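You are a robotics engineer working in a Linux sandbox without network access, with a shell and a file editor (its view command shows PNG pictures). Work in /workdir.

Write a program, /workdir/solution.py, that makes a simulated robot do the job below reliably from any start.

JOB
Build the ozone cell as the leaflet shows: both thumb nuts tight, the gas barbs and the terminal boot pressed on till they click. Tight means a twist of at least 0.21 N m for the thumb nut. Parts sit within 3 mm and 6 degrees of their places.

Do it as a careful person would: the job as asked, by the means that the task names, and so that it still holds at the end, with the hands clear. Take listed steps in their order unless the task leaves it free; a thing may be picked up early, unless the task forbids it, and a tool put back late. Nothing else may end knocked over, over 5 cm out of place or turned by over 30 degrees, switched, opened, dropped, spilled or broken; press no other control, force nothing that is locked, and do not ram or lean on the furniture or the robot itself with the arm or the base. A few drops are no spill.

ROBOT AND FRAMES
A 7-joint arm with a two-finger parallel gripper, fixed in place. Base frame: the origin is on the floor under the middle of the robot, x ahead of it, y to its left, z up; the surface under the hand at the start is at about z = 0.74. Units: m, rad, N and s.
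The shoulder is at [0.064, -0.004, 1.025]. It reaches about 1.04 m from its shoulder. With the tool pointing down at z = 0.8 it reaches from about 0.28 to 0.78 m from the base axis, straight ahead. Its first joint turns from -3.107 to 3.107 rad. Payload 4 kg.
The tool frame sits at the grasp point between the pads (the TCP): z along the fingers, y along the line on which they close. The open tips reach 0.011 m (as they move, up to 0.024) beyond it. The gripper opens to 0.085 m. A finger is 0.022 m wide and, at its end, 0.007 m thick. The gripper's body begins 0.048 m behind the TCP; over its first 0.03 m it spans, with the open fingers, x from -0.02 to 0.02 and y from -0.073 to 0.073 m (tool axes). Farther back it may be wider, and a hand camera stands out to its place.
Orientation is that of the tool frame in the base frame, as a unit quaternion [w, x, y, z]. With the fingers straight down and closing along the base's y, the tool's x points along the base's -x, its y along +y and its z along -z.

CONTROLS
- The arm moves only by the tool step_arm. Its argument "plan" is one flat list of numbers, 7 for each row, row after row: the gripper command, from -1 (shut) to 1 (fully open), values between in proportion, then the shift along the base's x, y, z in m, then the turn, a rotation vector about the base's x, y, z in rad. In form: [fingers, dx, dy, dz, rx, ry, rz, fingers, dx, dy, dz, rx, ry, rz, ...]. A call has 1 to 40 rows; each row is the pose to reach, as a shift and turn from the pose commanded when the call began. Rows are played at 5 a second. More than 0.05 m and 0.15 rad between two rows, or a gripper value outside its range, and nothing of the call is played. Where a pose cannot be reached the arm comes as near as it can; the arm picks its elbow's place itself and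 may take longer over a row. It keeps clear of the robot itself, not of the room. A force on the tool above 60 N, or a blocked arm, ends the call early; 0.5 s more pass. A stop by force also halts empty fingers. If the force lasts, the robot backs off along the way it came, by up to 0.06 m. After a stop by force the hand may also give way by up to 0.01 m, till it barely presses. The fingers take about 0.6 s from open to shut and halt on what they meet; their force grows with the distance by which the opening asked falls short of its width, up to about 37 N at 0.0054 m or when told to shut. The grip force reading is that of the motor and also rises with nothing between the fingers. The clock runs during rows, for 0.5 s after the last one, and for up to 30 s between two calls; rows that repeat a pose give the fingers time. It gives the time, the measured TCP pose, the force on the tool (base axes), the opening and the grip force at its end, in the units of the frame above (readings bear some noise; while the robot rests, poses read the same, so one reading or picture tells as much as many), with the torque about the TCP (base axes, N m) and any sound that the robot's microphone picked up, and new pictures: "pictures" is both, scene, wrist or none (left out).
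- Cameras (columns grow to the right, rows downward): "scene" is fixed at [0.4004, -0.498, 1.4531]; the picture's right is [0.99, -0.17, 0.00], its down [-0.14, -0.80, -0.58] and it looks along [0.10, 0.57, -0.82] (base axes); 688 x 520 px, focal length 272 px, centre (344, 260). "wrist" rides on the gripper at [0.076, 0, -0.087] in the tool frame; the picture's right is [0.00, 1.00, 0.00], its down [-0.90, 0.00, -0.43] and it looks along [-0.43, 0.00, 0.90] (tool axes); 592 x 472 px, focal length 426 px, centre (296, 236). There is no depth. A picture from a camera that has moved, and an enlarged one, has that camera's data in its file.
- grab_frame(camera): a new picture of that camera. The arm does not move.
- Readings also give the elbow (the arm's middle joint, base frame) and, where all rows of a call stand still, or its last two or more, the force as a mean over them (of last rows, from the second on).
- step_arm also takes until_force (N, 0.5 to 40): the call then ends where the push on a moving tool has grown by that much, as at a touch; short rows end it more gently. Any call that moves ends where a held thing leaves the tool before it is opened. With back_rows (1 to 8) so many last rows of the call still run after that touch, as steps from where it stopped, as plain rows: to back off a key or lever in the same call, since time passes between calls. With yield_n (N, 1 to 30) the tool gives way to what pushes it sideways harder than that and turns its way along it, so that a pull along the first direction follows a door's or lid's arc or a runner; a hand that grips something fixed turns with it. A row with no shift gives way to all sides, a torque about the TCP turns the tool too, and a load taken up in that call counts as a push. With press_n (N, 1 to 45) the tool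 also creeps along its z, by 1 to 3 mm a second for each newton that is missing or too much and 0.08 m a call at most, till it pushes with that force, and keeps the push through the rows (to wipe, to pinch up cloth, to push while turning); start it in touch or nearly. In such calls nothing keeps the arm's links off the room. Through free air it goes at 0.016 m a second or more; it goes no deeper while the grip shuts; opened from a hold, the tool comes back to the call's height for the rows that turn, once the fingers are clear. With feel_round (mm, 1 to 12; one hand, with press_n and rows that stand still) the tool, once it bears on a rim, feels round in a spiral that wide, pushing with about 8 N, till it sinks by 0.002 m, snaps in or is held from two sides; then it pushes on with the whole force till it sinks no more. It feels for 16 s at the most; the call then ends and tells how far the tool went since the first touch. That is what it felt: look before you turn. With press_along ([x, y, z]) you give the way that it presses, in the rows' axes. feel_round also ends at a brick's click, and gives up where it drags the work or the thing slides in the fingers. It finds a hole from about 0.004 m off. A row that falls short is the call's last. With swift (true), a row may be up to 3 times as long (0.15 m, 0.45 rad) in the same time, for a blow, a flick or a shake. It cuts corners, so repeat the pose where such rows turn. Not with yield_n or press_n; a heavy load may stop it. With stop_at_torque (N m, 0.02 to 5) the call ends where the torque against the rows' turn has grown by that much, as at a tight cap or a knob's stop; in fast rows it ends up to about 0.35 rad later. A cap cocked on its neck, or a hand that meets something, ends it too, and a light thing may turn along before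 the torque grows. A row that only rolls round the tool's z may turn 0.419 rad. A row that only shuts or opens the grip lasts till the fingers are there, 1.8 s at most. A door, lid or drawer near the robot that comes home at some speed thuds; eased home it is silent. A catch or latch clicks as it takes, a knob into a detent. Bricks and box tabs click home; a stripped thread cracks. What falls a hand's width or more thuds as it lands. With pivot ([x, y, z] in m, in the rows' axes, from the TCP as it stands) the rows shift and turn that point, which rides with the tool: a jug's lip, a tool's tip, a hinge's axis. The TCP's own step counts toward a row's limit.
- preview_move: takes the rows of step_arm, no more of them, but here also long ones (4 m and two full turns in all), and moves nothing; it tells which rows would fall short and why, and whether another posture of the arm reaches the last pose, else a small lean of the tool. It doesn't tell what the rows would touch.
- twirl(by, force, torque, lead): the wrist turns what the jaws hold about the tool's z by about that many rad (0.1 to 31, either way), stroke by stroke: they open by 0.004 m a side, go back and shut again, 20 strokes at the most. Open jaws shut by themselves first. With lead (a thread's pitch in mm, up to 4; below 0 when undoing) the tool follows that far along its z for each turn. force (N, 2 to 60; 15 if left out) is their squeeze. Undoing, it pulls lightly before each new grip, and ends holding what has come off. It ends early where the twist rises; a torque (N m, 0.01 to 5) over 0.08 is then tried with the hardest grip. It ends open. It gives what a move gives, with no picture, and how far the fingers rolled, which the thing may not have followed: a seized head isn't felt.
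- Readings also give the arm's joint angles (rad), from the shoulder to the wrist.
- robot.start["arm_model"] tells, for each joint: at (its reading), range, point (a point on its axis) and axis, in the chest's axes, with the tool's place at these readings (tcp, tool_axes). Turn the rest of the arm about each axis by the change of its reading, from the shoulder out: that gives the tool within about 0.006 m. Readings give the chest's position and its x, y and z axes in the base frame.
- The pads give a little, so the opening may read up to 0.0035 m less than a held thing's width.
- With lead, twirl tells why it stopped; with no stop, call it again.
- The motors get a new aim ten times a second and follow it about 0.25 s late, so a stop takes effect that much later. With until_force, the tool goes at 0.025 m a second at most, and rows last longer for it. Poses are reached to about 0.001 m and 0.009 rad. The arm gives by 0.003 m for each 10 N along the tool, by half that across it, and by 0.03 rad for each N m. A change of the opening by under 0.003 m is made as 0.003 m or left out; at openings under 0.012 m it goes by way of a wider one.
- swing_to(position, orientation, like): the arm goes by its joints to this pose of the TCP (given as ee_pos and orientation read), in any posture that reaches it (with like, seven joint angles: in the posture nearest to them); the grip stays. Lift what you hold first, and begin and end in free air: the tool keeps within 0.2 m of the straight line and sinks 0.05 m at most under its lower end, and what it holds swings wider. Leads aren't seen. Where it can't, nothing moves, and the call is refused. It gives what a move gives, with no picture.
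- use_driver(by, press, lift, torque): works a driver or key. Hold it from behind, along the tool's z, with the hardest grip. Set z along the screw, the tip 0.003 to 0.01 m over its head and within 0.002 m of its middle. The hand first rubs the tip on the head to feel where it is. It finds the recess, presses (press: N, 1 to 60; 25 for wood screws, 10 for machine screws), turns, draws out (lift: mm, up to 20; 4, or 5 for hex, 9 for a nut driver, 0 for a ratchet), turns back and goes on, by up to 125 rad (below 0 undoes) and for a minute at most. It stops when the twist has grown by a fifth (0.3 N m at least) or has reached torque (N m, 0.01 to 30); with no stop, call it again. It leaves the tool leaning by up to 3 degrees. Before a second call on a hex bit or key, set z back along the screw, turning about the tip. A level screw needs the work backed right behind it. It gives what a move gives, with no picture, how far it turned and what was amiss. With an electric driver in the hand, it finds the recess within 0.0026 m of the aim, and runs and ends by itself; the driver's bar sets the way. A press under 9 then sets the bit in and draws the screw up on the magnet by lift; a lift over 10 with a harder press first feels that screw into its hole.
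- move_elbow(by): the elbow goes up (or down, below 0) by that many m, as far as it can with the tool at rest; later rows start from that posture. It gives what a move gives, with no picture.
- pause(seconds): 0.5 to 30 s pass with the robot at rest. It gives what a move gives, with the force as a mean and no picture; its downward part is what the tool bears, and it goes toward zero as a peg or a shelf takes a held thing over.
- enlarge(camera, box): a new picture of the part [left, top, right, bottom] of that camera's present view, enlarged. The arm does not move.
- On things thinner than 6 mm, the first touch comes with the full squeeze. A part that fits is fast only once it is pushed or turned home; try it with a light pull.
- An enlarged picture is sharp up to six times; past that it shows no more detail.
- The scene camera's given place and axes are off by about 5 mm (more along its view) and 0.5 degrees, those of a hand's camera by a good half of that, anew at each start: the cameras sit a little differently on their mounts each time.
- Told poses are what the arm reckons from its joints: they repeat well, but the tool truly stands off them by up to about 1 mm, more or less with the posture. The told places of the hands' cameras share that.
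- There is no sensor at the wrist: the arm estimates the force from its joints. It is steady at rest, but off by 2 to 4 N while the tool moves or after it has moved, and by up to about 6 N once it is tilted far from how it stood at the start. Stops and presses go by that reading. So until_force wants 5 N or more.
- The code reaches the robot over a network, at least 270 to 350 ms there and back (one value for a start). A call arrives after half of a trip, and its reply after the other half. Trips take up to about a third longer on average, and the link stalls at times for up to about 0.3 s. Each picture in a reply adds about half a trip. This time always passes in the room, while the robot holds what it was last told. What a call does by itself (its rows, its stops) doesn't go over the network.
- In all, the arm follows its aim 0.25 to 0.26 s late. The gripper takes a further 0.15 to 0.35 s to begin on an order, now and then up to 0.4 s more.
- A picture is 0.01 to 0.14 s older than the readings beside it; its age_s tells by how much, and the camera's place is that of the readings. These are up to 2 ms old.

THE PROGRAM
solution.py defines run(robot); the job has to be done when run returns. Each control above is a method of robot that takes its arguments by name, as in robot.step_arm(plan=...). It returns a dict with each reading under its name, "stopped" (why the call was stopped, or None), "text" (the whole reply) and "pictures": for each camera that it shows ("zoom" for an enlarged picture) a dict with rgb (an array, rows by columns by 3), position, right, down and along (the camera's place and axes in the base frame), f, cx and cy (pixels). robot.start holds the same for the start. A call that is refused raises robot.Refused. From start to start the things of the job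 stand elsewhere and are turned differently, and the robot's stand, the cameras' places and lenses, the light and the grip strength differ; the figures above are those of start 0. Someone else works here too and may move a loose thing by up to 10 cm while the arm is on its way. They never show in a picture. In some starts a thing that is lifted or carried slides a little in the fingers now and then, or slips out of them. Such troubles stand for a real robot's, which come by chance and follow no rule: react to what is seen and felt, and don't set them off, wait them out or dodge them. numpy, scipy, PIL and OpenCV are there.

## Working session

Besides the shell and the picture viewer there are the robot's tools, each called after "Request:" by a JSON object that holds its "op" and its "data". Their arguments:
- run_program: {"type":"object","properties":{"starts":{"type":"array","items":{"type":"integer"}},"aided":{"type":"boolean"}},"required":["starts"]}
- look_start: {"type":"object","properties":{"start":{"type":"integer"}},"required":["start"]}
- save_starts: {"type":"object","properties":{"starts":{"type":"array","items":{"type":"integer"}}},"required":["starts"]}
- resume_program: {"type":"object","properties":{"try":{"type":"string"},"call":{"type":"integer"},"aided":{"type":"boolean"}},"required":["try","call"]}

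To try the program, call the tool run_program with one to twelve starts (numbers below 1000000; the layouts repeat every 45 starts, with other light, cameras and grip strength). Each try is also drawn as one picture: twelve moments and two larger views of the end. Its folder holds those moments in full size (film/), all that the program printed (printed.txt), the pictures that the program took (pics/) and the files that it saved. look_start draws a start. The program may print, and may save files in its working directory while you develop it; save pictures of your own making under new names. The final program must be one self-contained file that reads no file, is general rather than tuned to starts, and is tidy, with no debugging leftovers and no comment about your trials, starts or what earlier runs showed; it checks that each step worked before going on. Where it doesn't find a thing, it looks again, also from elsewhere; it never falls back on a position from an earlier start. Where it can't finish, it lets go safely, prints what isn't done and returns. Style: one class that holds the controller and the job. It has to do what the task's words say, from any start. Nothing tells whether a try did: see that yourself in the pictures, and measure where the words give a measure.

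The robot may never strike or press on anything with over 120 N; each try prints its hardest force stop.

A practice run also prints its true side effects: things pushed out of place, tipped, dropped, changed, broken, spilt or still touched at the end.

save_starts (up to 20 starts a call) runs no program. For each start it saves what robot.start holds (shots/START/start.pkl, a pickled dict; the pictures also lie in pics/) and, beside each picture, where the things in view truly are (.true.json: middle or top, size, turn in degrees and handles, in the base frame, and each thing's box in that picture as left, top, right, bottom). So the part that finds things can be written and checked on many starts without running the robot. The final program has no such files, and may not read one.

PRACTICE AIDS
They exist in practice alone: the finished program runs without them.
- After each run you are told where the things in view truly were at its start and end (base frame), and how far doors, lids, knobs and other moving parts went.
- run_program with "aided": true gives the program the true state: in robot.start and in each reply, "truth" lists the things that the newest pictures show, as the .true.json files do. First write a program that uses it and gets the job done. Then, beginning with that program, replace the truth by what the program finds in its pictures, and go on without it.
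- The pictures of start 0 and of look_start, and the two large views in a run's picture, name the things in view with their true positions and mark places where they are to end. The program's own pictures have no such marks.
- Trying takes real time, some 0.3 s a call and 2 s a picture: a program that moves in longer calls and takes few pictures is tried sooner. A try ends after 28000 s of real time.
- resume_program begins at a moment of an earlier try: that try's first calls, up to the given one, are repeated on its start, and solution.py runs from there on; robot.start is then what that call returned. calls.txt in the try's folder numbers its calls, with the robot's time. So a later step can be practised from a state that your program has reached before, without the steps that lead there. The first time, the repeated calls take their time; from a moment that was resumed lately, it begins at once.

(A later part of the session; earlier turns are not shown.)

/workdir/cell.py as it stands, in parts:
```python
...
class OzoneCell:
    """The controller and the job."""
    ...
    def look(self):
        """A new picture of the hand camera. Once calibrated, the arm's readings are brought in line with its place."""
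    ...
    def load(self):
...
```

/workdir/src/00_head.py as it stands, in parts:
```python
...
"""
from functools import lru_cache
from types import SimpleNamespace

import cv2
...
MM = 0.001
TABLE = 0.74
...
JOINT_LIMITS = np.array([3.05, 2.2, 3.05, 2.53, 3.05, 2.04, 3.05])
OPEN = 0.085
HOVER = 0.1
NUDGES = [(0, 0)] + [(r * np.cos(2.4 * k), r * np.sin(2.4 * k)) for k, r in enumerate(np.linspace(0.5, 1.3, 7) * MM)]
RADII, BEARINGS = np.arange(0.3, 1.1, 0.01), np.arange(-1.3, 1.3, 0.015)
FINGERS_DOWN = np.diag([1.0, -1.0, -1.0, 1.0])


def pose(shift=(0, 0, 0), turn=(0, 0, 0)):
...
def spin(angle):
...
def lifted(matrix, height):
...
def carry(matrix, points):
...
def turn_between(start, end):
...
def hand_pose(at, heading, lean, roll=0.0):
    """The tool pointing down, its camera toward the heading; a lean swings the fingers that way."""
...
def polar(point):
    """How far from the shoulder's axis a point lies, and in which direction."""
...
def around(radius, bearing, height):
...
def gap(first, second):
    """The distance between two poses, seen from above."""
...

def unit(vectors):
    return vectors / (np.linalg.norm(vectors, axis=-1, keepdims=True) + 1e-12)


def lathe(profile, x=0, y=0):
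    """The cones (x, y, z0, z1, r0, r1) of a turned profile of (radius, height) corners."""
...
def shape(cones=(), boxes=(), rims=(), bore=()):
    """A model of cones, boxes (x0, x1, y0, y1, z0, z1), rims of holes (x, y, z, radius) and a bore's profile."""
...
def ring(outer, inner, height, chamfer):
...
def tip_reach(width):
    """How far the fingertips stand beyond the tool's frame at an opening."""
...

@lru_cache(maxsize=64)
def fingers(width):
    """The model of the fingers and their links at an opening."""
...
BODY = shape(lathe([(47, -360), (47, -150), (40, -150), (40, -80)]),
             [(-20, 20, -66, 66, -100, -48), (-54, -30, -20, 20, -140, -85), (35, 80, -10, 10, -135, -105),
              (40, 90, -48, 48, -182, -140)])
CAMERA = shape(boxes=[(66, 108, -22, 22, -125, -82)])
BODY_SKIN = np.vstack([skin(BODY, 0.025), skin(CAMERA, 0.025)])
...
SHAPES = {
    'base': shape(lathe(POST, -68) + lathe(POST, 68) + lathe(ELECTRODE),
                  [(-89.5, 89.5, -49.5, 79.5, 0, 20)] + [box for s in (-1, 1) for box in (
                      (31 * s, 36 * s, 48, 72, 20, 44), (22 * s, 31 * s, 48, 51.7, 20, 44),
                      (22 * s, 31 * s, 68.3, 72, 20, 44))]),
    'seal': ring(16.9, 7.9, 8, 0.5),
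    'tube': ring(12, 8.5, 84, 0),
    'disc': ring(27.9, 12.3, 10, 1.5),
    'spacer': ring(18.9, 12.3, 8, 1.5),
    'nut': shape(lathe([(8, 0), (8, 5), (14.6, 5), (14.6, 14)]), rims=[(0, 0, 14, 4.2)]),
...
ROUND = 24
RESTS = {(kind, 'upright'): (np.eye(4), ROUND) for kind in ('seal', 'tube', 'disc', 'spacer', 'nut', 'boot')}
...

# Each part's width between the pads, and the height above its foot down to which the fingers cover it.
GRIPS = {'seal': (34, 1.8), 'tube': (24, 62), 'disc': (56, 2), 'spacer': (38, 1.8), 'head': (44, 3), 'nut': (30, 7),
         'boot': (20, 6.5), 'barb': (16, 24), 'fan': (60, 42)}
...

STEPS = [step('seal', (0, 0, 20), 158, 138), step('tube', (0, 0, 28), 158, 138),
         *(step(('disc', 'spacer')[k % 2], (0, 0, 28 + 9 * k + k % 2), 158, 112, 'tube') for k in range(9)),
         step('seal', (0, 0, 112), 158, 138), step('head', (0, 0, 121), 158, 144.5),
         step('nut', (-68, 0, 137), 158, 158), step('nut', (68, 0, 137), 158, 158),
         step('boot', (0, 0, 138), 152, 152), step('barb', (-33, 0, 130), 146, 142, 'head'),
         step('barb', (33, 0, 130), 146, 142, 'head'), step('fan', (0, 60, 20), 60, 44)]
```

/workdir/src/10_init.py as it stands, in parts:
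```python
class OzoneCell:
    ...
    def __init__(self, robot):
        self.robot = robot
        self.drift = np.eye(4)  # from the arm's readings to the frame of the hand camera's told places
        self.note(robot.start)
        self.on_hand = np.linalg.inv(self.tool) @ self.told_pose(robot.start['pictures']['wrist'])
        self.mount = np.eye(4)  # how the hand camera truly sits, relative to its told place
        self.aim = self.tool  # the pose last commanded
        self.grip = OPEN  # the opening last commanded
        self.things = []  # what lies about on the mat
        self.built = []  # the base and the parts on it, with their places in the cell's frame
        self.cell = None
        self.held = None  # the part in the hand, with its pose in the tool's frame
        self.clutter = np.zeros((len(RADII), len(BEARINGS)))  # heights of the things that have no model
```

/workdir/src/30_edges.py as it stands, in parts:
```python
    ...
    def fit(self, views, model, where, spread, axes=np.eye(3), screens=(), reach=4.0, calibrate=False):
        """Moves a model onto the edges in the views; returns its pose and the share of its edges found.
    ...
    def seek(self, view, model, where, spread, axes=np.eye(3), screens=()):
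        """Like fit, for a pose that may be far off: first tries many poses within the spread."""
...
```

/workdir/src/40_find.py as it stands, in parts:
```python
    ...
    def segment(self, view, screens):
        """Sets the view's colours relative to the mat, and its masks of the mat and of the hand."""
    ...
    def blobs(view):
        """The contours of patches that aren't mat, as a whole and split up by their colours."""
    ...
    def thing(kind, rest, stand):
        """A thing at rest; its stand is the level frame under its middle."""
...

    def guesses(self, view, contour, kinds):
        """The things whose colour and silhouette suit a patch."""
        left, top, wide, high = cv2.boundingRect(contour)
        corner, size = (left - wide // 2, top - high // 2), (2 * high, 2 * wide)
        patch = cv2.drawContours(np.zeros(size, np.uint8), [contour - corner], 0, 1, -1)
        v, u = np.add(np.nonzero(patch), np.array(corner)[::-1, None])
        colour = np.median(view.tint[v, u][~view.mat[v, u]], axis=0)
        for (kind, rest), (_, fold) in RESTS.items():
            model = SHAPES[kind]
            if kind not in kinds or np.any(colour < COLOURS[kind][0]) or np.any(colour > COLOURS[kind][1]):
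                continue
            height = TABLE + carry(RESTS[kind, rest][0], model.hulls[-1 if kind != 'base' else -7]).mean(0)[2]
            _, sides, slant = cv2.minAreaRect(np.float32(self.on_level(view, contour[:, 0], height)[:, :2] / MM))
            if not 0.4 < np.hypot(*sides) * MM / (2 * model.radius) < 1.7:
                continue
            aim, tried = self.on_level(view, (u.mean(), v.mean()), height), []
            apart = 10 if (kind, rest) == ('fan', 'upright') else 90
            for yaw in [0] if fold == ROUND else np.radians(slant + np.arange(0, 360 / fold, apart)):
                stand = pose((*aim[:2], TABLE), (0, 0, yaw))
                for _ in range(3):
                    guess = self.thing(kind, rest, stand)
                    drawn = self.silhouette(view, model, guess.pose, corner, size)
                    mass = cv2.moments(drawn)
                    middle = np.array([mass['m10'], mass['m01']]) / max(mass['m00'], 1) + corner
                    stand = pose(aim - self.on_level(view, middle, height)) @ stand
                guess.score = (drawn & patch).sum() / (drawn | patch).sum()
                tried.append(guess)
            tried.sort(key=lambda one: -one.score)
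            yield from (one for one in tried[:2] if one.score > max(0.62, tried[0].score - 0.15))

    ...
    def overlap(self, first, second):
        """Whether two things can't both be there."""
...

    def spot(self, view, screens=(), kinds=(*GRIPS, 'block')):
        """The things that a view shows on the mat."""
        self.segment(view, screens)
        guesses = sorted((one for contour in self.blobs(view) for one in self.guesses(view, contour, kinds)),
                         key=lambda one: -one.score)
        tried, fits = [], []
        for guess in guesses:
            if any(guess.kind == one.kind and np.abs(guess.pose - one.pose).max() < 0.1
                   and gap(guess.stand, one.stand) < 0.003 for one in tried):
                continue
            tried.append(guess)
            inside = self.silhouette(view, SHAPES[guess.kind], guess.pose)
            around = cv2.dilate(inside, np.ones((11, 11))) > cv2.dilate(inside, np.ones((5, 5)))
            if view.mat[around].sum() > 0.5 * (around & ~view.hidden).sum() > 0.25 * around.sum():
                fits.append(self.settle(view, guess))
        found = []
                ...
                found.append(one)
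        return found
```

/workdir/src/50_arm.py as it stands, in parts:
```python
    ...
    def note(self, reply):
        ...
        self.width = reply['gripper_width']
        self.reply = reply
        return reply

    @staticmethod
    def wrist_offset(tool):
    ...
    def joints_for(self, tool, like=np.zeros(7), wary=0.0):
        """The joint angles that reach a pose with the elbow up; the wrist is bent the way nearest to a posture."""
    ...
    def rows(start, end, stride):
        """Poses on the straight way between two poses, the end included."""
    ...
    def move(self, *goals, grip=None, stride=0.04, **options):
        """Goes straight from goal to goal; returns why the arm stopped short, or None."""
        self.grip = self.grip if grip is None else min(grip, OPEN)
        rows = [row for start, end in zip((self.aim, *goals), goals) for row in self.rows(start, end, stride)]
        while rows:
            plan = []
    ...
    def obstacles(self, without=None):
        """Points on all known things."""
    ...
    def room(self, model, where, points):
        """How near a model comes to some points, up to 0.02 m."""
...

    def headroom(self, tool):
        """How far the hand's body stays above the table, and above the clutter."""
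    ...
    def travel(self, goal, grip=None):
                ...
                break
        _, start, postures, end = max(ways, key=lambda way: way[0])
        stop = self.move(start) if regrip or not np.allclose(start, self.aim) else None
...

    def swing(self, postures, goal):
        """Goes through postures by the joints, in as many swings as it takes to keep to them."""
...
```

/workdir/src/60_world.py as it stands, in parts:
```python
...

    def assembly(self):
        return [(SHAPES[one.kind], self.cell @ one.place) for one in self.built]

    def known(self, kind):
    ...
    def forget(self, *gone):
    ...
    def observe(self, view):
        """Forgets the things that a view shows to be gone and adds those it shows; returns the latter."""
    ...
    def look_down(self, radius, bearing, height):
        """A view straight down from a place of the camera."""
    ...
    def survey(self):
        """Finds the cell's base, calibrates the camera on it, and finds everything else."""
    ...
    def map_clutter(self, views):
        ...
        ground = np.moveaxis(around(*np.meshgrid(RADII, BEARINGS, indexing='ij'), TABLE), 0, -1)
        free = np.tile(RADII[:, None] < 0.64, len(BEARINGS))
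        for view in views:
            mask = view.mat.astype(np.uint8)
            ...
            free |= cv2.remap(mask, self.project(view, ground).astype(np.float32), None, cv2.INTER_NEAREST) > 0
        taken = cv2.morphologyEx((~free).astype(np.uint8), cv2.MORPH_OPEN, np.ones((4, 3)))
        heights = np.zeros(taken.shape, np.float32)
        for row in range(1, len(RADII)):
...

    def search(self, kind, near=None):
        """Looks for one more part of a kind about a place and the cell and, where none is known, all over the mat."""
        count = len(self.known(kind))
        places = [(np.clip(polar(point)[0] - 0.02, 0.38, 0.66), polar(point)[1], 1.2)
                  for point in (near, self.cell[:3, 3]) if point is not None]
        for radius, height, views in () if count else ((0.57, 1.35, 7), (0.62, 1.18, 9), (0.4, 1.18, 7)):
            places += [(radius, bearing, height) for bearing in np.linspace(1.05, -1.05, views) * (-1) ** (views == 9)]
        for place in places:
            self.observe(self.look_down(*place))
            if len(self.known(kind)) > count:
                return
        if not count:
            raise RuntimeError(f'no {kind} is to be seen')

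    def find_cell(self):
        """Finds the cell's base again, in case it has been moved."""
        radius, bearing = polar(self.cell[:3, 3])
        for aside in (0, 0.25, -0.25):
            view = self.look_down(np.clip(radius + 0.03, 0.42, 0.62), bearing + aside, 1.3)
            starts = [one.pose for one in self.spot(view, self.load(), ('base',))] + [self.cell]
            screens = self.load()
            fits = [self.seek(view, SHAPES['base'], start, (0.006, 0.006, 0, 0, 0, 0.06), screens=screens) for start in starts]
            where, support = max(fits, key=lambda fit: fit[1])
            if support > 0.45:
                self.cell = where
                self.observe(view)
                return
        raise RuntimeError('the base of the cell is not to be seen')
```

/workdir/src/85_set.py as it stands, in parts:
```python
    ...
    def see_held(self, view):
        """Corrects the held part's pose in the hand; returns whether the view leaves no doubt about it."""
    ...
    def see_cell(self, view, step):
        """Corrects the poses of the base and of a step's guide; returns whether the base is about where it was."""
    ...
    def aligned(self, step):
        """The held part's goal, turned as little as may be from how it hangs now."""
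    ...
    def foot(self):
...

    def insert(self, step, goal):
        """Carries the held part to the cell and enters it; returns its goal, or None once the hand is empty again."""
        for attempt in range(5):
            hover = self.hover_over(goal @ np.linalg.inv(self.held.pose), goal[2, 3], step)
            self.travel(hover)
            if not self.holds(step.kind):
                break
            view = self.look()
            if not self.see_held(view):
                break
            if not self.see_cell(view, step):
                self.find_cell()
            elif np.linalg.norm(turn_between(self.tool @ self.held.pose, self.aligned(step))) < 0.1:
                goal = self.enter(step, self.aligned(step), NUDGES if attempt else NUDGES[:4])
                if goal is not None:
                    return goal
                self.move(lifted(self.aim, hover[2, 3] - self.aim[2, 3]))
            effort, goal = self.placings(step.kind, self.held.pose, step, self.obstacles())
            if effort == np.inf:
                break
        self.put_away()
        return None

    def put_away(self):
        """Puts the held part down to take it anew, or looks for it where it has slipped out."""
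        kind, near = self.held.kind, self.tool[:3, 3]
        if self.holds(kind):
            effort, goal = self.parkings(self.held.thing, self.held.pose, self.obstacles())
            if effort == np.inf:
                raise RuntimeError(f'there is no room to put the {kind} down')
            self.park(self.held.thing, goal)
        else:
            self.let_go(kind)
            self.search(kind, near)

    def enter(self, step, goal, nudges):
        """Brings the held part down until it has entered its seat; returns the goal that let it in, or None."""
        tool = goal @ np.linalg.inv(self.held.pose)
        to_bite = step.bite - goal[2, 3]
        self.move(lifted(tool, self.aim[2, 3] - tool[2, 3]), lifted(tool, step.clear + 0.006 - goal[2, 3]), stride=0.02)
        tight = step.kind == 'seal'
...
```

```bash
cd /workdir && cp -r src /tmp/src_023 && python3 - <<'E'
p='src/00_head.py'; s=open(p).read()
s=s.replace("ring(16.9, 7.9, 8, 0.5)","shape(lathe([(16.9, 0), (16.9, 8)]), rims=[(0, 0, 8, 8.45)])").replace("ring(27.9, 12.3, 10, 1.5)","ring(27.9, 12.6, 10, 1.2)").replace("ring(18.9, 12.3, 8, 1.5)","ring(18.9, 12.6, 8, 1.2)")
a=s.index("# Each part's width between the pads"); b=s.index("STEPS = [")
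s=s[:a]+'''
def part(width, cover, push, tamp, leeway):
    """How a part is handled.

    width: between the pads; cover: the height above its foot down to which the fingers reach; push: the hardest
    push on it, in N; tamp: the opening at which the fingertips bear on its top; leeway: how high it may seem to sit."""
    return SimpleNamespace(width=width * MM, cover=cover * MM, push=push, tamp=tamp * MM, leeway=leeway * MM)


PARTS = {'seal': part(34, 1.8, 42, 20, 2), 'tube': part(24, 62, 30, 19, 5), 'disc': part(56, 2, 12, 30, 3),
         'spacer': part(38, 1.8, 12, 29, 4.5), 'head': part(44, 3, 25, 22, 2), 'nut': part(29, 7, 5, 0, 2.5),
         'boot': part(20, 6.5, 48, 0, 2), 'barb': part(9, 24, 50, 0, 2), 'fan': part(60, 42, 15, 0, 2.5)}
RINGS = ('disc', 'spacer')
CLICKING = ('boot', 'barb')
THREAD_PITCH, NUT_TORQUE, NUT_GRIP_HEIGHT = 1.25, 0.3, TABLE + 0.1465


def step(kind, foot, clear, bite, guide='base'):
    """A part's place in the cell, the heights at which its foot clears its seat and enters it, and what guides it."""
    place = pose(np.array(foot) * MM, (0, 0, np.pi / 2 if kind == 'fan' else 0))
    return SimpleNamespace(kind=kind, place=place, clear=TABLE + clear * MM, bite=TABLE + bite * MM, guide=guide)


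'''+s[b:]
s=s.replace("OPEN = 0.085\n","OPEN = 0.085\nPLAY = 0.008  # by so much the fingers open wider than what they pass\n")
s=s.replace('''def unit(vectors):''','''def cells(points):
    """The indices of points in the maps of the table, which are laid out by radius and bearing."""
    return tuple(np.searchsorted(grid, values).clip(0, len(grid) - 1)
                 for grid, values in zip((RADII, BEARINGS), polar(np.transpose(points))))


def unit(vectors):''')
s=s.replace('''@lru_cache(maxsize=64)
def fingers''','''def fingertip(tool, width):
    """The two ends of the fingertips' edge at an opening, the lower one first, and where the tips bear on a level."""
    ends = carry(tool, [(side * 0.011, 0, tip_reach(width)) for side in (1, -1)])
    low, high = sorted(ends, key=lambda end: end[2])
    bearing = low + (high - low) * min(0.5, 0.0016 / (high[2] - low[2] + 1e-9))
    return low, high, np.array([*bearing[:2], low[2]])


@lru_cache(maxsize=64)
def fingers''')
open(p,'w').write(s)

p='src/10_init.py'; s=open(p).read()
s=s.replace('''        self.note(robot.start)
''','''        self.clicks = 0
        self.note(robot.start)
''')
s+='''        self.bare = np.zeros(self.clutter.shape, bool)  # where there is mat to put a thing on
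'''
open(p,'w').write(s)

p='src/40_find.py'; s=open(p).read()
s=s.replace("kinds=(*GRIPS, 'block')","kinds=(*PARTS, 'block')")
open(p,'w').write(s)

p='src/50_arm.py'; s=open(p).read()
s=s.replace('''        self.reply = reply
        return reply
''','''        self.clicks += any(sound in str(reply.get('heard')) for sound in ('snap', 'click'))
        self.reply = reply

    def holds(self):
        """Whether there is something between the fingers."""
        return self.width > 0.003 and self.reply['grip_force'] > 1.5
''')
a=s.index("    def headroom("); b=s.index("    def swing(")
s=s[:a]+'''    def clearances(self, tool, opening, points, load=None):
        """The room round the fingers with their load, round the rest of the hand, and above the clutter."""
        front = [(fingers(opening), tool)] + ([(SHAPES[load.kind], tool @ load.pose)] if load else [])
        tips = np.vstack([carry(where, model.corners) for model, where in front])
        outside = np.vstack([tips, carry(tool, BODY_SKIN)])
        heights, under = self.clutter[cells(outside)], points[points[:, 2] > tips[:, 2].min() - 0.001]
        return np.array([min(self.room(*one, under) for one in front),
                         min(self.room(model, tool, points) for model in (BODY, CAMERA)),
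                         (outside[:, 2] - TABLE - heights)[heights > 0].min(initial=0.02)])

    def passage(self, tool, points):
        """The clearances of the hand on its way, and its height above all that may stand on the mat unnoticed."""
        opening = self.held.width + PLAY if self.held else self.grip
        ends = [carry(tool, fingers(opening).corners), carry(tool, BODY_SKIN)]
        ends += [carry(tool @ self.held.pose, SHAPES[self.held.kind].corners)] if self.held else []
        return np.r_[self.clearances(tool, opening, points, self.held), np.vstack(ends)[:, 2].min() - TABLE - 0.075]

    def raised(self, tool, level, radius):
        """A pose brought up to a level, and drawn in toward the shoulder to a radius and to within reach."""
        far, bearing = polar(tool[:3, 3])
        tool = pose(around(min(far, radius), bearing, max(level, tool[2, 3])) - tool[:3, 3]) @ tool
        wrist = self.wrist_offset(tool)
        excess = max(0.0, 1 - np.sqrt(0.715 ** 2 - min(wrist[2], 0.65) ** 2) / np.hypot(*wrist[:2]))
        return pose((*(-excess * wrist[:2]), 0)) @ tool

    def route(self, goal):
        """The lowest clear way to a pose: the poses on the way out, the postures of a swing, the poses on the way in."""
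        points, now = self.obstacles(), np.array(self.reply['joint angles'])
        then, top = self.joints_for(goal, now, wary=50), max(self.aim[2, 3], goal[2, 3])
        enough = np.min([np.full(4, 0.017), self.passage(self.aim, points), self.passage(goal, points)], axis=0) - 0.002
        detours = [(top + rise, 0.66) for rise in np.arange(-1, 6) * 0.03]
        detours += [(level, radius) for radius in (0.56, 0.46) for level in (1.0, 1.08, 1.16, 1.24)]
        ways = []
        for detour in (None, *detours):
            out, back = ([tool] + [self.raised(tool, detour[0], radius) for radius in (1.0, detour[1])] if detour
                         else [tool] for tool in (self.aim, goal))
            first, last = self.joints_for(out[-1], now), self.joints_for(back[-1], then)
            postures = np.linspace(first, last, 3 + int(np.max(np.abs(last - first) / JOINT_STRIDES)))
            straight = [(row, like) for legs, like in ((out, now), (back, then))
                        for leg in zip(legs, legs[1:]) for row in self.rows(*leg, 0.03)]
            rooms = [self.passage(tool, points) - enough
                     for tool in (*(row for row, _ in straight), *map(self.tool_at, postures))]
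            cramped = min((self.slack(*one) for one in straight), default=0.0)
            ways.append((min(np.min(rooms), 0.05 * (cramped + 0.1)), out[1:], postures, back[::-1]))
            if ways[-1][0] >= 0:
                break
        return max(ways, key=lambda way: way[0])[1:]

    def travel(self, goal, grip=None):
        """Goes to a pose in free air; gives up on the way only when its load has slipped out."""
        if grip is not None and grip != self.grip:
            self.move(self.aim, grip=grip)
        for _ in range(3):
            out, postures, (end, *back) = self.route(goal)
            stop = self.move(*out) or self.swing(postures, end) or self.move(*back)
            if not stop or self.held and not self.holds():
                return
        raise RuntimeError(f'the arm cannot go its way ({stop})')

'''+s[b:]
s=s.replace('''        rows = [row for start, end in zip((self.aim, *goals), goals) for row in self.rows(start, end, stride)]
''','''        rows = [row for start, end in zip((self.aim, *goals), goals) for row in self.rows(start, end, stride)]
''')
open(p,'w').write(s)
p='src/00_head.py'; s=open(p).read()
s=s.replace("OPEN = 0.085\n","JOINT_STRIDES = np.array([0.05, 0.05, 1, 0.07, 0.1, 0.1, 0.15])\nOPEN = 0.085\n")
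open(p,'w').write(s)
E
cat > src/70_plan.py <<'E'

    # ------------------------------------------------------------------ choosing how to hold a part

    def grasps(self, thing, lean, for_cell):
        """The tool's poses for taking a thing at a lean, each with the thing's width between the pads.

        For the cell, a part is held by its upper end and must be fit to be stood up with the camera above it."""
        handling, fold = PARTS[thing.kind], RESTS[thing.kind, thing.rest][1]
        hand = hand_pose((0, 0, 0), 0, lean)
        for turn in np.linspace(0, 2 * np.pi, max(fold, 4), endpoint=False):
            stand = thing.stand @ spin(turn)
            lie = np.linalg.inv(stand) @ thing.pose
            length, width, _ = np.ptp(carry(lie, SHAPES[thing.kind].corners), axis=0)
            crosswise = abs(lie[1, 2]) > 0.5 or abs(width - handling.width) > 0.008
            if width + PLAY > OPEN or for_cell and crosswise:
                continue
            width = handling.width if for_cell or fold == ROUND else width
            low, high, bearing = fingertip(hand, width)
            height = (handling.cover if thing.rest == 'upright' else 0.0016) - low[2]
            if not for_cell or thing.rest == 'upright':
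                shifts = np.array([0] if for_cell or fold == ROUND else [0, 0.25, -0.25]) * length - bearing[0]
            elif hand[:3, 2] @ lie[:3, 2] < 0.01 and hand[:3, 0] @ lie[:3, 2] > 0:
                shifts = [lie[0, 3] + handling.cover - min(low[0], high[0])]
            else:
                shifts = []
            yield from ((stand @ pose((shift, 0, height)) @ hand, width) for shift in shifts)

    def effort(self, tool, hover, width, points):
        """How awkward it is to work at a pose that is reached from a hover; infinite where it can't be done."""
        slack = min(self.slack(tool, self.joints_for(hover)), self.slack(hover))
        if slack < 0.05 or carry(tool, BODY_SKIN)[:, 2].min() < TABLE + 0.012:
            return np.inf
        rooms = np.full(3, 0.02)
        for on_way in (*(lifted(tool, height) for height in np.arange(0, hover[2, 3] - tool[2, 3], 0.025)), hover):
            rooms = np.minimum(rooms, self.clearances(on_way, width + PLAY, points) - (0, 0.005, 0))
            if min(rooms[:2]) < 0.0005:
                return np.inf
        return max(0.0, 0.08 / slack - 0.3) + np.sum((0.008 / rooms[:2] - 0.7).clip(0)) + max(0.0, -150 * rooms[2])

    @staticmethod
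    def hover_over(tool, foot, step):
        """The pose from which a part's foot and its seat can be seen, before the tool sets it there."""
        back = unit(np.cross(tool[:3, 1], (0, 0, 1))) * (0.03 if step.kind != 'fan' else 0)
        return pose(back + (0, 0, step.clear + 0.02 - foot)) @ tool

    def release_pose(self, tool, kind):
        """Where a part is let go: at its place, or as near to it as a ring on the rod can be brought."""
        if kind in RINGS:
            rod = carry(self.cell, [(0, 0, z) for z in np.arange(0.02, 0.1521, 0.004)])
            for height in np.arange(0, 0.1, 0.004):
                if min(self.room(model, lifted(tool, height), rod) for model in (BODY, CAMERA)) > 0.013:
                    return lifted(tool, height)
        return tool

    def placing(self, held, step, points):
        """The least effort for setting a held part into the cell, and the goal for it."""
        fold, options = RESTS.get((held.kind, 'upright'), (None, ROUND))[1], []
        for turn in np.linspace(0, 2 * np.pi, fold, endpoint=False):
            goal = self.cell @ step.place @ spin(turn)
            tool = goal @ np.linalg.inv(held.pose)
            options.append((0.25 * abs(self.joints_for(tool)[6]), tool, goal))
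        best = (np.inf, None)
        for effort, tool, goal in sorted(options, key=first):
            if effort < best[0]:
                hover = self.hover_over(tool, goal[2, 3], step)
                effort += self.effort(self.release_pose(tool, held.kind), hover, held.width, points)
                best = min(best, (effort, goal), key=first)
        return best

    def parking(self, held, rest, points):
        """The least effort for putting a held part down where it is easy to take, and the goal for it."""
        points, options = points[::7], []
        for radius in (0.48, 0.42, 0.54, 0.6, 0.36):
            for bearing in np.arange(-0.9, 0.91, 0.1):
                spot = around(radius, bearing, TABLE)
                space = np.linalg.norm(points[:, :2] - spot[:2], axis=1).min() - SHAPES[held.kind].radius
                if space > 0.02 and self.bare[cells(spot)]:
                    effort = 30 * max(0.0, 0.07 - space) + np.linalg.norm(spot - held.origin) + 3 * abs(radius - 0.48)
                    options += [(effort + 0.5 * abs(turn) * (rest == 'lying'), pose(spot, (0, 0, bearing + np.pi + turn)))
                                for turn in np.arange(-3, 5) * np.pi / 4]
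        best = (np.inf, None)
        for effort, stand in sorted(options, key=first)[:120]:
            if effort < best[0]:
                goal = stand @ RESTS[held.kind, rest][0]
                tool = goal @ np.linalg.inv(held.pose)
                effort += self.effort(tool, lifted(tool, HOVER), held.width, points) + 0.1 * abs(self.joints_for(tool)[6])
                best = min(best, (effort, goal), key=first)
        return best

    def plan(self, thing, step):
        """The best way to take a thing: for its place in the cell, else to stand it up or to lay it down elsewhere.

        The plan's rest is how the thing is put down, None for the cell."""
        points, best = self.obstacles(thing), SimpleNamespace(effort=np.inf)
        uses = [(None, 0), (thing.rest, 5)]
        uses += [('upright', 3.5)] if thing.rest == 'lying' and thing.kind in ('tube', 'fan') else []
        for rest, detour in uses:
            for lean in LEANS if rest or thing.kind != 'nut' else (0,):
                base = detour + 3 * abs(lean)
                grasps = self.grasps(thing, lean, rest != thing.rest) if base < best.effort else ()
                options = [(base + 0.15 * np.linalg.norm(turn_between(self.aim, tool)) + 0.1 * abs(self.joints_for(tool)[6])
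                            + 20 * gap(tool, thing.stand) * bool(rest)
                            + self.effort(tool, lifted(tool, HOVER), width, points), tool, width) for tool, width in grasps]
                for effort, tool, width in sorted(options, key=first)[:2]:
                    if effort < best.effort:
                        held = SimpleNamespace(kind=thing.kind, pose=np.linalg.inv(tool) @ thing.pose, width=width,
                                               rest=thing.rest, origin=thing.stand[:3, 3])
                        more, goal = self.parking(held, rest, points) if rest else self.placing(held, step, points)
                        if effort + more < best.effort:
                            best = SimpleNamespace(effort=effort + more, tool=tool, held=held, goal=goal, rest=rest)
        return best
E
python3 - <<'E'
p='/workdir/src/00_head.py'; s=open(p).read()
s=s.replace("HOVER = 0.1\n","HOVER = 0.1\nLEANS = (0, 0.17, -0.17, 0.35, -0.35, 0.52, 0.7, 0.85, 1.0)\n")
s=s.replace("from functools import lru_cache\n","from functools import lru_cache\nfrom operator import itemgetter\n")
s=s.replace("FINGERS_DOWN = np.diag([1.0, -1.0, -1.0, 1.0])\n","FINGERS_DOWN = np.diag([1.0, -1.0, -1.0, 1.0])\nfirst = itemgetter(0)\n")
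open(p,'w').write(s)
p='/workdir/src/50_arm.py'; s=open(p).read()
s=s.replace("first, last = self.joints_for(out[-1], now), self.joints_for(back[-1], then)","start, end = self.joints_for(out[-1], now), self.joints_for(back[-1], then)").replace("np.linspace(first, last, 3 + int(np.max(np.abs(last - first) / JOINT_STRIDES)))","np.linspace(start, end, 3 + int(np.max(np.abs(end - start) / JOINT_STRIDES)))").replace("max(ways, key=lambda way: way[0])","max(ways, key=first)")
open(p,'w').write(s)
E
sed -n '/==== step 11 /,/==== step 12 /p' runs/023_start3/log.txt | cut -c1-200 | tail -14; grep -B3 -A3 "left the tool" runs/023_start0/log.txt | cut -c1-220; grep -l "left the tool" runs/0*/log.txt
```

```text
   #228 step_arm 1r {'until_force': 30} t 418.2 [662.  176.5 893.8] F [-9. -2. 29.] w 0.0337 38.3   
enter (seal T[661.3 177.6 852.2] [4]) -> T[661.3 177.6 852.2] 0.0s
insert (seal T[661.1 177.7 852.1]) -> T[661.3 177.6 852.2] 0.4s
   #229 step_arm 1r {'until_force': 30} t 419.3 [662.  176.5 893.5] F [-7. -1. 23.] w 0.0337 38.1   
   #230 step_arm 1r  t 420.4 [661.9 176.5 893.3] F [-9. -2. 27.] w 0.0337 38.4   
   #231 step_arm 1r  t 421.4 [661.9 176.4 892.8] F [-10.  -2.  32.] w 0.0337 38.4   
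   #232 step_arm 1r  t 422.5 [662.1 176.5 892.4] F [-0.  1.  1.] w 0.0337 38.0   
push (T[661.8 177.7 879.2] 30) -> False 0.0s
   #233 step_arm 1r  t 423.9 [662.1 176.5 892.4] F [-0.  1.  1.] w 0.0428 0.0   
   #234 step_arm 3r  t 425.3 [632.3 173.5 954.3] F [-1.  2.  1.] w 0.0428 0.1   
   #235 grab_frame
rise (seal T[661.3 177.6 852.2]) -> 0.0162 0.4s
install (seal) -> False 1.1s
==== step 12 head
plan (seal/u[398. 151.]s1.89 seal) -> plan(2.62 direct=True lean=49) 0.6s
   #26 step_arm 5r  t 67.0 [403.5 140.8 774.8] F [ 2.  1. -1.] w 0.042 0.1   
   #27 step_arm 1r {'until_force': 8} t 68.4 [402.5 141.1 764.6] F [-0.  1. -0.] w 0.042 0.1   
   #28 step_arm 1r  t 70.7 [402.7 140.9 765. ] F [-0.  1. -0.] w 0.0304 5.2 stopped in row 1: the held thing left the tool; the commanded pose is now the measured one  
   #29 step_arm 5r  t 72.5 [402.2 140.5 865.4] F [-1.  0. -3.] w 0.0316 4.8   
take (seal/u[398. 151.]s1.89 T[403.8 140.8 765. ]) -> True 0.0s
   #30 swing_to   t 78.8 [ 568.4 -100.5  943.3] F [ 1. -2. -0.] w 0.0316 5.4   
runs/015_start2/log.txt
runs/016_start2/log.txt
runs/018_start0/log.txt
runs/023_start0/log.txt
runs/023_start3/log.txt
```

```bash
cd /workdir && cat > src/80_job.py <<'E'

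    # ------------------------------------------------------------------ taking a part

    def fetch(self, step):
        """Takes a part so that it can be set into the cell; returns the goal for it."""
        near = None
        for _ in range(16):
            if not self.known(step.kind):
                self.search(step.kind, near)
            for thing in sorted(self.known(step.kind), key=lambda one: 0.5 * one.range - one.score):
                plan = self.plan(thing, step)
                if plan.effort < np.inf:
                    break
            else:
                self.search(step.kind, thing.stand[:3, 3])
                continue
            near = thing.stand[:3, 3]
            self.travel(lifted(plan.tool, HOVER), plan.held.width + PLAY)
            thing = self.confirm(thing)
            if thing is None:
                self.search(step.kind, near)
                continue
            plan = self.plan(thing, step)
            if plan.effort < np.inf and self.take(thing, plan):
                if plan.rest is None:
                    return plan.goal
                self.park(plan.goal, plan.rest)
        raise RuntimeError(f'the {step.kind} could not be taken')

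    def confirm(self, thing):
        """Looks whether a thing is still about where it was; returns it as it is seen now."""
        self.forget(thing)
        view = self.look()
        seen = [one for one in self.observe(view) if one.kind == thing.kind and gap(one.stand, thing.stand) < 0.025]
        thing = seen[0] if seen else self.make_out(view, thing)
        if thing:
            self.forget(*(one for one in self.things if self.overlap(one, thing)))
            self.things.append(thing)
        return thing

    def take(self, thing, plan):
        """Comes down on a thing, grips it and lifts it; returns whether it came along."""
        tool, held = plan.tool, plan.held
        if np.linalg.norm(turn_between(self.aim, tool)) > 0.2 or abs(self.grip - held.width - PLAY) > 0.002:
            self.travel(lifted(tool, HOVER), held.width + PLAY)
        top = carry(thing.pose, SHAPES[thing.kind].corners)[:, 2].max()
        above = lifted(tool, top + 0.005 - fingertip(tool, self.grip)[0][2])
        if not (self.move(lifted(tool, 0.07), above, stride=0.025) or self.move(tool, until_force=8)):
            self.move(tool, grip=held.width - 0.004 if thing.kind == 'seal' else 0)
            if self.holds() and abs(self.width - held.width) < 0.006:
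                self.forget(thing)
                self.held, held.pose = held, np.linalg.inv(self.tool) @ thing.pose
                self.move(lifted(tool, 0.02), lifted(tool, HOVER), stride=0.025)
                if self.holds():
                    return True
                self.things.append(thing)
            self.let_go(held.width)
        self.move(lifted(tool, HOVER))
        return False

    def let_go(self, width):
        self.held = None
        self.move(self.aim, grip=max(width + PLAY, self.width + 0.006))

    def park(self, goal, rest):
        """Puts the held part down on the mat, and looks for it should it slip out on the way."""
        held, tool = self.held, goal @ np.linalg.inv(self.held.pose)
        self.travel(lifted(tool, HOVER))
        if not self.holds():
            return self.recover()
        self.move(lifted(tool, 0.012), stride=0.025) or self.move(tool, until_force=6)
        self.things.append(self.thing(held.kind, rest, goal @ np.linalg.inv(RESTS[held.kind, rest][0])))
        self.let_go(held.width)
        self.move(lifted(tool, HOVER))

    def put_away(self):
        """Puts the held part down as it lay before, so that it can be taken anew."""
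        effort, goal = self.parking(self.held, self.held.rest, self.obstacles())
        if effort == np.inf:
            raise RuntimeError(f'there is no room to put the {self.held.kind} down')
        self.park(goal, self.held.rest)

    def recover(self):
        """Looks for the part that has slipped out of the fingers."""
        held = self.held
        self.let_go(held.width)
        self.search(held.kind, self.tool[:3, 3])
E
python3 - <<'E'
p='/workdir/src/85_set.py'; s=open(p).read()
a=s.index("    def insert(")
s=s[:a]+'''    def insert(self, step, goal):
        """Carries the held part to the cell and enters it; returns its goal, or None once the hand is empty again."""
        for attempt in range(5):
            hover = self.hover_over(goal @ np.linalg.inv(self.held.pose), goal[2, 3], step)
            self.travel(hover)
            if not self.holds():
                break
            view = self.look()
            if not self.see_held(view):
                break
            if not self.see_cell(view, step):
                self.find_cell()
            elif np.linalg.norm(turn_between(self.tool @ self.held.pose, self.aligned(step))) < 0.1:
                goal = self.enter(step, self.aligned(step), NUDGES if attempt else NUDGES[:4])
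                if goal is not None:
                    return goal
                self.move(lifted(self.aim, hover[2, 3] - self.aim[2, 3]))
            effort, goal = self.placing(self.held, step, self.obstacles())
            if effort == np.inf:
                break
        self.put_away() if self.holds() else self.recover()
        return None

    def enter(self, step, goal, nudges):
        """Brings the held part down until it has entered its seat or has slipped out over it.

        Returns the goal that let it in, or None."""
        tool, tight = goal @ np.linalg.inv(self.held.pose), step.kind == 'seal'
        to_bite = step.bite - goal[2, 3]
        self.move(lifted(tool, self.aim[2, 3] - tool[2, 3]), lifted(tool, step.clear + 0.006 - goal[2, 3]), stride=0.02)
        if tight and self.holds() and not self.move(lifted(tool, to_bite + 0.003), until_force=5):
            self.move(self.aim, grip=0)
        for x, y in nudges:
            tried = pose((x, y, 0)) @ tool
            if x or y:
                self.move(lifted(tried, self.tool[2, 3] + 0.003 - tool[2, 3]))
            if self.holds():
                self.move(lifted(tried, to_bite - (0.02 if tight else 0.008)), until_force=18 if tight else 5)
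            if not self.holds() or self.foot() < step.bite - (0.002 if tight else 0.004):
                return pose((x, y, 0)) @ goal
        return None

    def push(self, tool, force):
        """Pushes down to a little beyond a pose, till something clicks or bears a force; then eases off."""
        clicks = self.clicks
        self.move(tool, until_force=float(np.clip(force - self.reply['ft_force'][2], 5, 30)))
        for _ in range(40):
            if self.clicks > clicks or self.reply['ft_force'][2] > force - 2 or self.tool[2, 3] < tool[2, 3] - 0.004:
                break
            self.move(lifted(self.aim, -0.004))
        self.move(lifted(self.aim, self.tool[2, 3] - self.aim[2, 3]))

    def bring_home(self, step, tool):
        """Takes a part that has entered its seat as far as the grip is good for, and lets go of it."""
        if self.holds() and step.kind in (*RINGS, 'nut'):
            self.move(self.release_pose(tool, step.kind), until_force=PARTS[step.kind].push)
        elif self.holds() and step.kind != 'seal':
            self.push(tool, PARTS[step.kind].push)
        self.let_go(PARTS[step.kind].width)

    def rise(self, step, goal, tool):
        """Backs off and looks how far above its goal a part sits; None where it isn't to be seen there."""
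        hover = self.hover_over(tool, goal[2, 3], step)
        self.move(lifted(self.aim, hover[2, 3] - self.aim[2, 3]))
        for spot in (hover, pose((hover - tool)[:3, 3] * (1, 1, 0) + (0, 0, 0.04)) @ hover):
            self.travel(spot)
            view, screens = self.look(), self.assembly()
            fits = [self.fit([view], SHAPES[step.kind], lifted(goal, height), (0.0004, 0.0004, 0.002, 0.01, 0.01, 0.004),
                             screens=screens, reach=3) for height in np.arange(0, step.clear - goal[2, 3], 0.004)]
            where, support = max(fits, key=itemgetter(1))
            if support > 0.4:
                return where[2, 3] - goal[2, 3]
        return None

    def tamp(self, step, goal, tool, rise):
        """Presses a part home with the fingertips on its top."""
        handling = PARTS[step.kind]
        top = goal[:3, 3] + (0, 0, SHAPES[step.kind].corners[:, 2].max())
        tool = pose(top - fingertip(tool, handling.tamp)[2]) @ tool
        lowest = self.release_pose(tool, step.kind)
        above = lifted(tool, max(rise + 0.006, lowest[2, 3] - tool[2, 3]))
        self.move(lifted(above, max(0.0, self.aim[2, 3] - above[2, 3])))
        self.move(above, until_force=8)
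        self.move(self.aim, grip=handling.tamp)
        self.push(lowest, handling.push)
        self.move(lifted(self.aim, 0.004))
        self.move(self.aim, grip=handling.width + PLAY)

    def tighten(self, goal):
        """Screws a nut that sits on its stud down; returns whether its twist has risen to the torque wanted."""
        width = PARTS['nut'].width
        for _ in range(5):
            grip = hand_pose((*goal[:2, 3], NUT_GRIP_HEIGHT + tip_reach(width)), np.arctan2(*self.tool[1::-1, 0]), 0)
            self.move(lifted(grip, max(0.0, self.aim[2, 3] - grip[2, 3])), grip=width + PLAY)
            if self.move(grip, until_force=8):
                return False
            self.note(self.robot.twirl(by=31.0, lead=THREAD_PITCH, torque=NUT_TORQUE))
            self.aim = self.tool
            if self.reply['stopped']:
                tight = 'torque' in self.reply['stopped']
                self.move(self.aim, grip=width + PLAY)
                return tight
        return False

    def secure(self, step, goal):
        """Brings a part that has entered its seat home and checks it; returns False where the part isn't there."""
        tool, clicks = goal @ np.linalg.inv(self.held.pose), self.clicks
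        self.bring_home(step, tool)
        firm = self.clicks > clicks if step.kind in CLICKING else step.kind not in ('seal', 'nut')
        for _ in range(5):
            rise = self.rise(step, goal, tool)
            if rise is None:
                return False
            if firm and rise < PARTS[step.kind].leeway:
                return True
            if step.kind == 'nut':
                firm = self.tighten(goal)
            else:
                self.tamp(step, goal, tool, rise)
                firm = True
        raise RuntimeError(f'the {step.kind} does not go home')

    def install(self, step):
        """Sets a step's part into the cell, and fetches it again whenever it is lost on the way."""
        for _ in range(8):
            goal = self.insert(step, self.fetch(step))
            if goal is None:
                continue
            if self.secure(step, goal):
                place = np.linalg.inv(self.cell) @ goal
                self.built.append(SimpleNamespace(kind=step.kind, place=place, meant=place))
                return
            self.find_cell()
            self.search(step.kind, goal[:3, 3])
        raise RuntimeError(f'the {step.kind} does not go into its place')

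    # ------------------------------------------------------------------ the job

    def withdraw(self):
        """Leaves the hand empty, open and clear of the work."""
        if self.held and self.holds():
            self.move(lifted(self.aim, max(0.0, TABLE + 0.175 - self.foot())))
            self.put_away()
        self.held = None
        self.look_down(0.45, polar(self.tool[:3, 3])[1], 1.3)

    def work(self):
        try:
            self.survey()
            for step in STEPS:
                self.install(step)
            print('The cell is built: both nuts are tight, and the boot, the barbs and the fan are home.')
        except (RuntimeError, self.robot.Refused) as trouble:
            left = ', '.join(step.kind for step in STEPS[max(0, len(self.built) - 1):])
            print(f'The cell is not finished, as {trouble}. Not done: {left}.')
        try:
            self.withdraw()
        except (RuntimeError, self.robot.Refused) as trouble:
            print(f'The hand could not withdraw, as {trouble}.')


def run(robot):
    OzoneCell(robot).work()
'''
open(p,'w').write(s)

p='/workdir/src/60_world.py'; s=open(p).read()
s=s.replace('''        free = np.tile(RADII[:, None] < 0.64, len(BEARINGS))
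''','''        free = np.zeros(self.clutter.shape, bool)
''')
s=s.replace('''        taken = cv2.morphologyEx((~free).astype(np.uint8), cv2.MORPH_OPEN, np.ones((4, 3)))
''','''        self.bare = cv2.erode(cv2.morphologyEx(np.uint8(free), cv2.MORPH_CLOSE, np.ones((3, 3))), np.ones((9, 11))) > 0
        taken = cv2.morphologyEx(np.uint8(~free & (RADII[:, None] > 0.64)), cv2.MORPH_OPEN, np.ones((4, 3)))
''')
a=s.index("    def search(")
s=s[:a]+'''    def search(self, kind, near=None):
        """Looks for one more part of a kind about a place and the cell and, where none is known, all over the mat."""
        count = len(self.known(kind))
        spots = [polar(point) for point in (near, self.cell[:3, 3]) if point is not None]
        places = [(np.clip(radius + out, 0.38, 0.68), bearing + aside, 1.2)
                  for out, aside in ((0, 0), (-0.08, 0.2), (0.06, -0.2)) for radius, bearing in spots]
        for radius, height, views in () if count else ((0.57, 1.35, 7), (0.64, 1.18, 9), (0.42, 1.18, 7)):
            places += [(radius, bearing, height) for bearing in np.linspace(1.05, -1.05, views) * (-1) ** (views == 9)]
        for place in places:
            view = self.look_down(*place)
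            self.observe(view)
            if len(self.known(kind)) <= count:
                self.things += self.scan(view, kind)
            if len(self.known(kind)) > count:
                return
        if not self.known(kind):
            raise RuntimeError(f'no {kind} is to be seen')

    def find_cell(self):
        """Finds the cell's base again, in case it has been moved."""
        radius, bearing = polar(self.cell[:3, 3])
        for out, aside in ((-0.06, 0), (0, 0), (-0.06, 0.2), (-0.06, -0.2), (0.04, 0.15), (0.04, -0.15)):
            view = self.look_down(np.clip(radius + out, 0.4, 0.64), bearing + aside, 1.3)
            self.segment(view, self.load())
            guesses = [one.pose for contour in self.blobs(view) for one in self.guesses(view, contour, ('base',), 0.45)]
            fits = []
            for where in [self.cell, *guesses]:
                for spread in (0.008, 0.001):
                    screens = self.assembly(where)[1:] + self.load()
                    where, support = self.seek(view, SHAPES['base'], where, np.array([1, 1, 0, 0, 0, 10]) * spread,
                                               screens=screens)
                fits.append((support, where))
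            support, where = max(fits, key=first)
            if support > 0.55:
                self.cell = where
                self.observe(view)
                return
        raise RuntimeError('the base of the cell is not to be seen')
'''
s=s.replace('''    def assembly(self):
        return [(SHAPES[one.kind], self.cell @ one.place) for one in self.built]
''','''    def assembly(self, cell=None):
        """The models of the base and the parts on it, with their poses."""
        return [(SHAPES[one.kind], (self.cell if cell is None else cell) @ one.place) for one in self.built]
''')
open(p,'w').write(s)
p='/workdir/src/40_find.py'; s=open(p).read()
s=s.replace("def guesses(self, view, contour, kinds):","def guesses(self, view, contour, kinds, least=0.62):").replace("max(0.62, tried[0].score - 0.15)","max(least, tried[0].score - 0.15)")
open(p,'w').write(s)
E
ls runs | head -40; grep -n "thud\|left the tool" runs/01[4-9]*/log.txt runs/02[0-2]*/log.txt | cut -c1-220
```

```text
002_start0
003_start0
004_start0
005_start3
006_start0
007_start1
008_start1
008_start12
008_start15
008_start17
008_start2
008_start4
008_start5
008_start8
009_start2
010_start2
011_start2
012_start2
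013_start2
014_start2
015_start2
016_start2
017_start2
018_start0
018_start3
019_start3
020_start3
021_start3
022_start3
023_start0
023_start1
023_start3
023_start4
runs/015_start2/log.txt:43:   #23 swing_to   t 291.5 [480.5  15.4 918.5] F [ 0. -0.  1.] w 0.0 23.8 the held thing left the tool; the commanded pose is now the measured one {'heard': 'thud'} (array([ 0.05,  0.41,  0.03, 
runs/016_start2/log.txt:4:   #2 step_arm 1r  t 294.8 [ 424.4 -114.9  942.5] F [ 2.  0. -1.] w 0.046 0.1  {'heard': 'thud'} 
runs/016_start2/log.txt:43:   #23 step_arm 5r  t 330.8 [521.9 325.1 861.6] F [ 0. -2.  0.] w 0.0448 0.0 stopped in row 5: the held thing left the tool; the commanded pose is now the measured one  
runs/018_start0/log.txt:48:   #28 step_arm 1r  t 69.8 [403.5 140.9 765.4] F [-0.  1. -1.] w 0.0332 2.0 stopped in row 1: the held thing left the tool; the commanded pose is now the measured one  
```

```bash
cd /workdir && sed -n '40,75p' runs/015_start2/log.txt | cut -c1-170; ls runs/015_start2 runs/015_start2/pics | tr '\n' ' '; python3 dev/see.py 015_start2 | tail -1
```

```text
   #21 step_arm 1r  t 286.8 [445.5 293.  764.5] F [ 1. -0.  1.] w 0.0368 31.8   
   #22 step_arm 5r  t 288.6 [445.  292.7 865.5] F [ 2. -0. -2.] w 0.0368 31.7   
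take (spacer/u[445. 293.]s1.75 T[445.5 292.8 764.5]) -> True 0.0s
   #23 swing_to   t 291.5 [480.5  15.4 918.5] F [ 0. -0.  1.] w 0.0 23.8 the held thing left the tool; the commanded pose is now the measured one {'heard': 'thud'} (array
== saved hover7 at call 23
   #24 grab_frame
      fit ['spacer'] d [-0.1   0.04  0.22 -0.11 -0.37 -0.  ] 0.07
      fit ['spacer'] d [-0.67  0.12  0.28  0.08  0.13 -0.  ] 0.14
      fit ['base'] d [-1.03  0.14  0.12 -0.    0.01 -0.09] 0.81
      fit ['tube'] d [0. 0. 0. 0. 0. 0.] 0.0
align (spacer) -> None 0.2s
runs/015_start2: calls.txt film film.png log.txt pics printed.txt solution.py state_done6.pkl state_hover6.pkl state_hover7.pkl  runs/015_start2/pics: 170_wrist.json 170_wrist.png 174_wrist.json 174_wrist.png 180_wrist.json 180_wrist.png 187_wrist.json 187_wrist.png 190_wrist.json 190_wrist.png 197_wrist.json 197_wrist.png [3, 9, 15, 18, 24]
```

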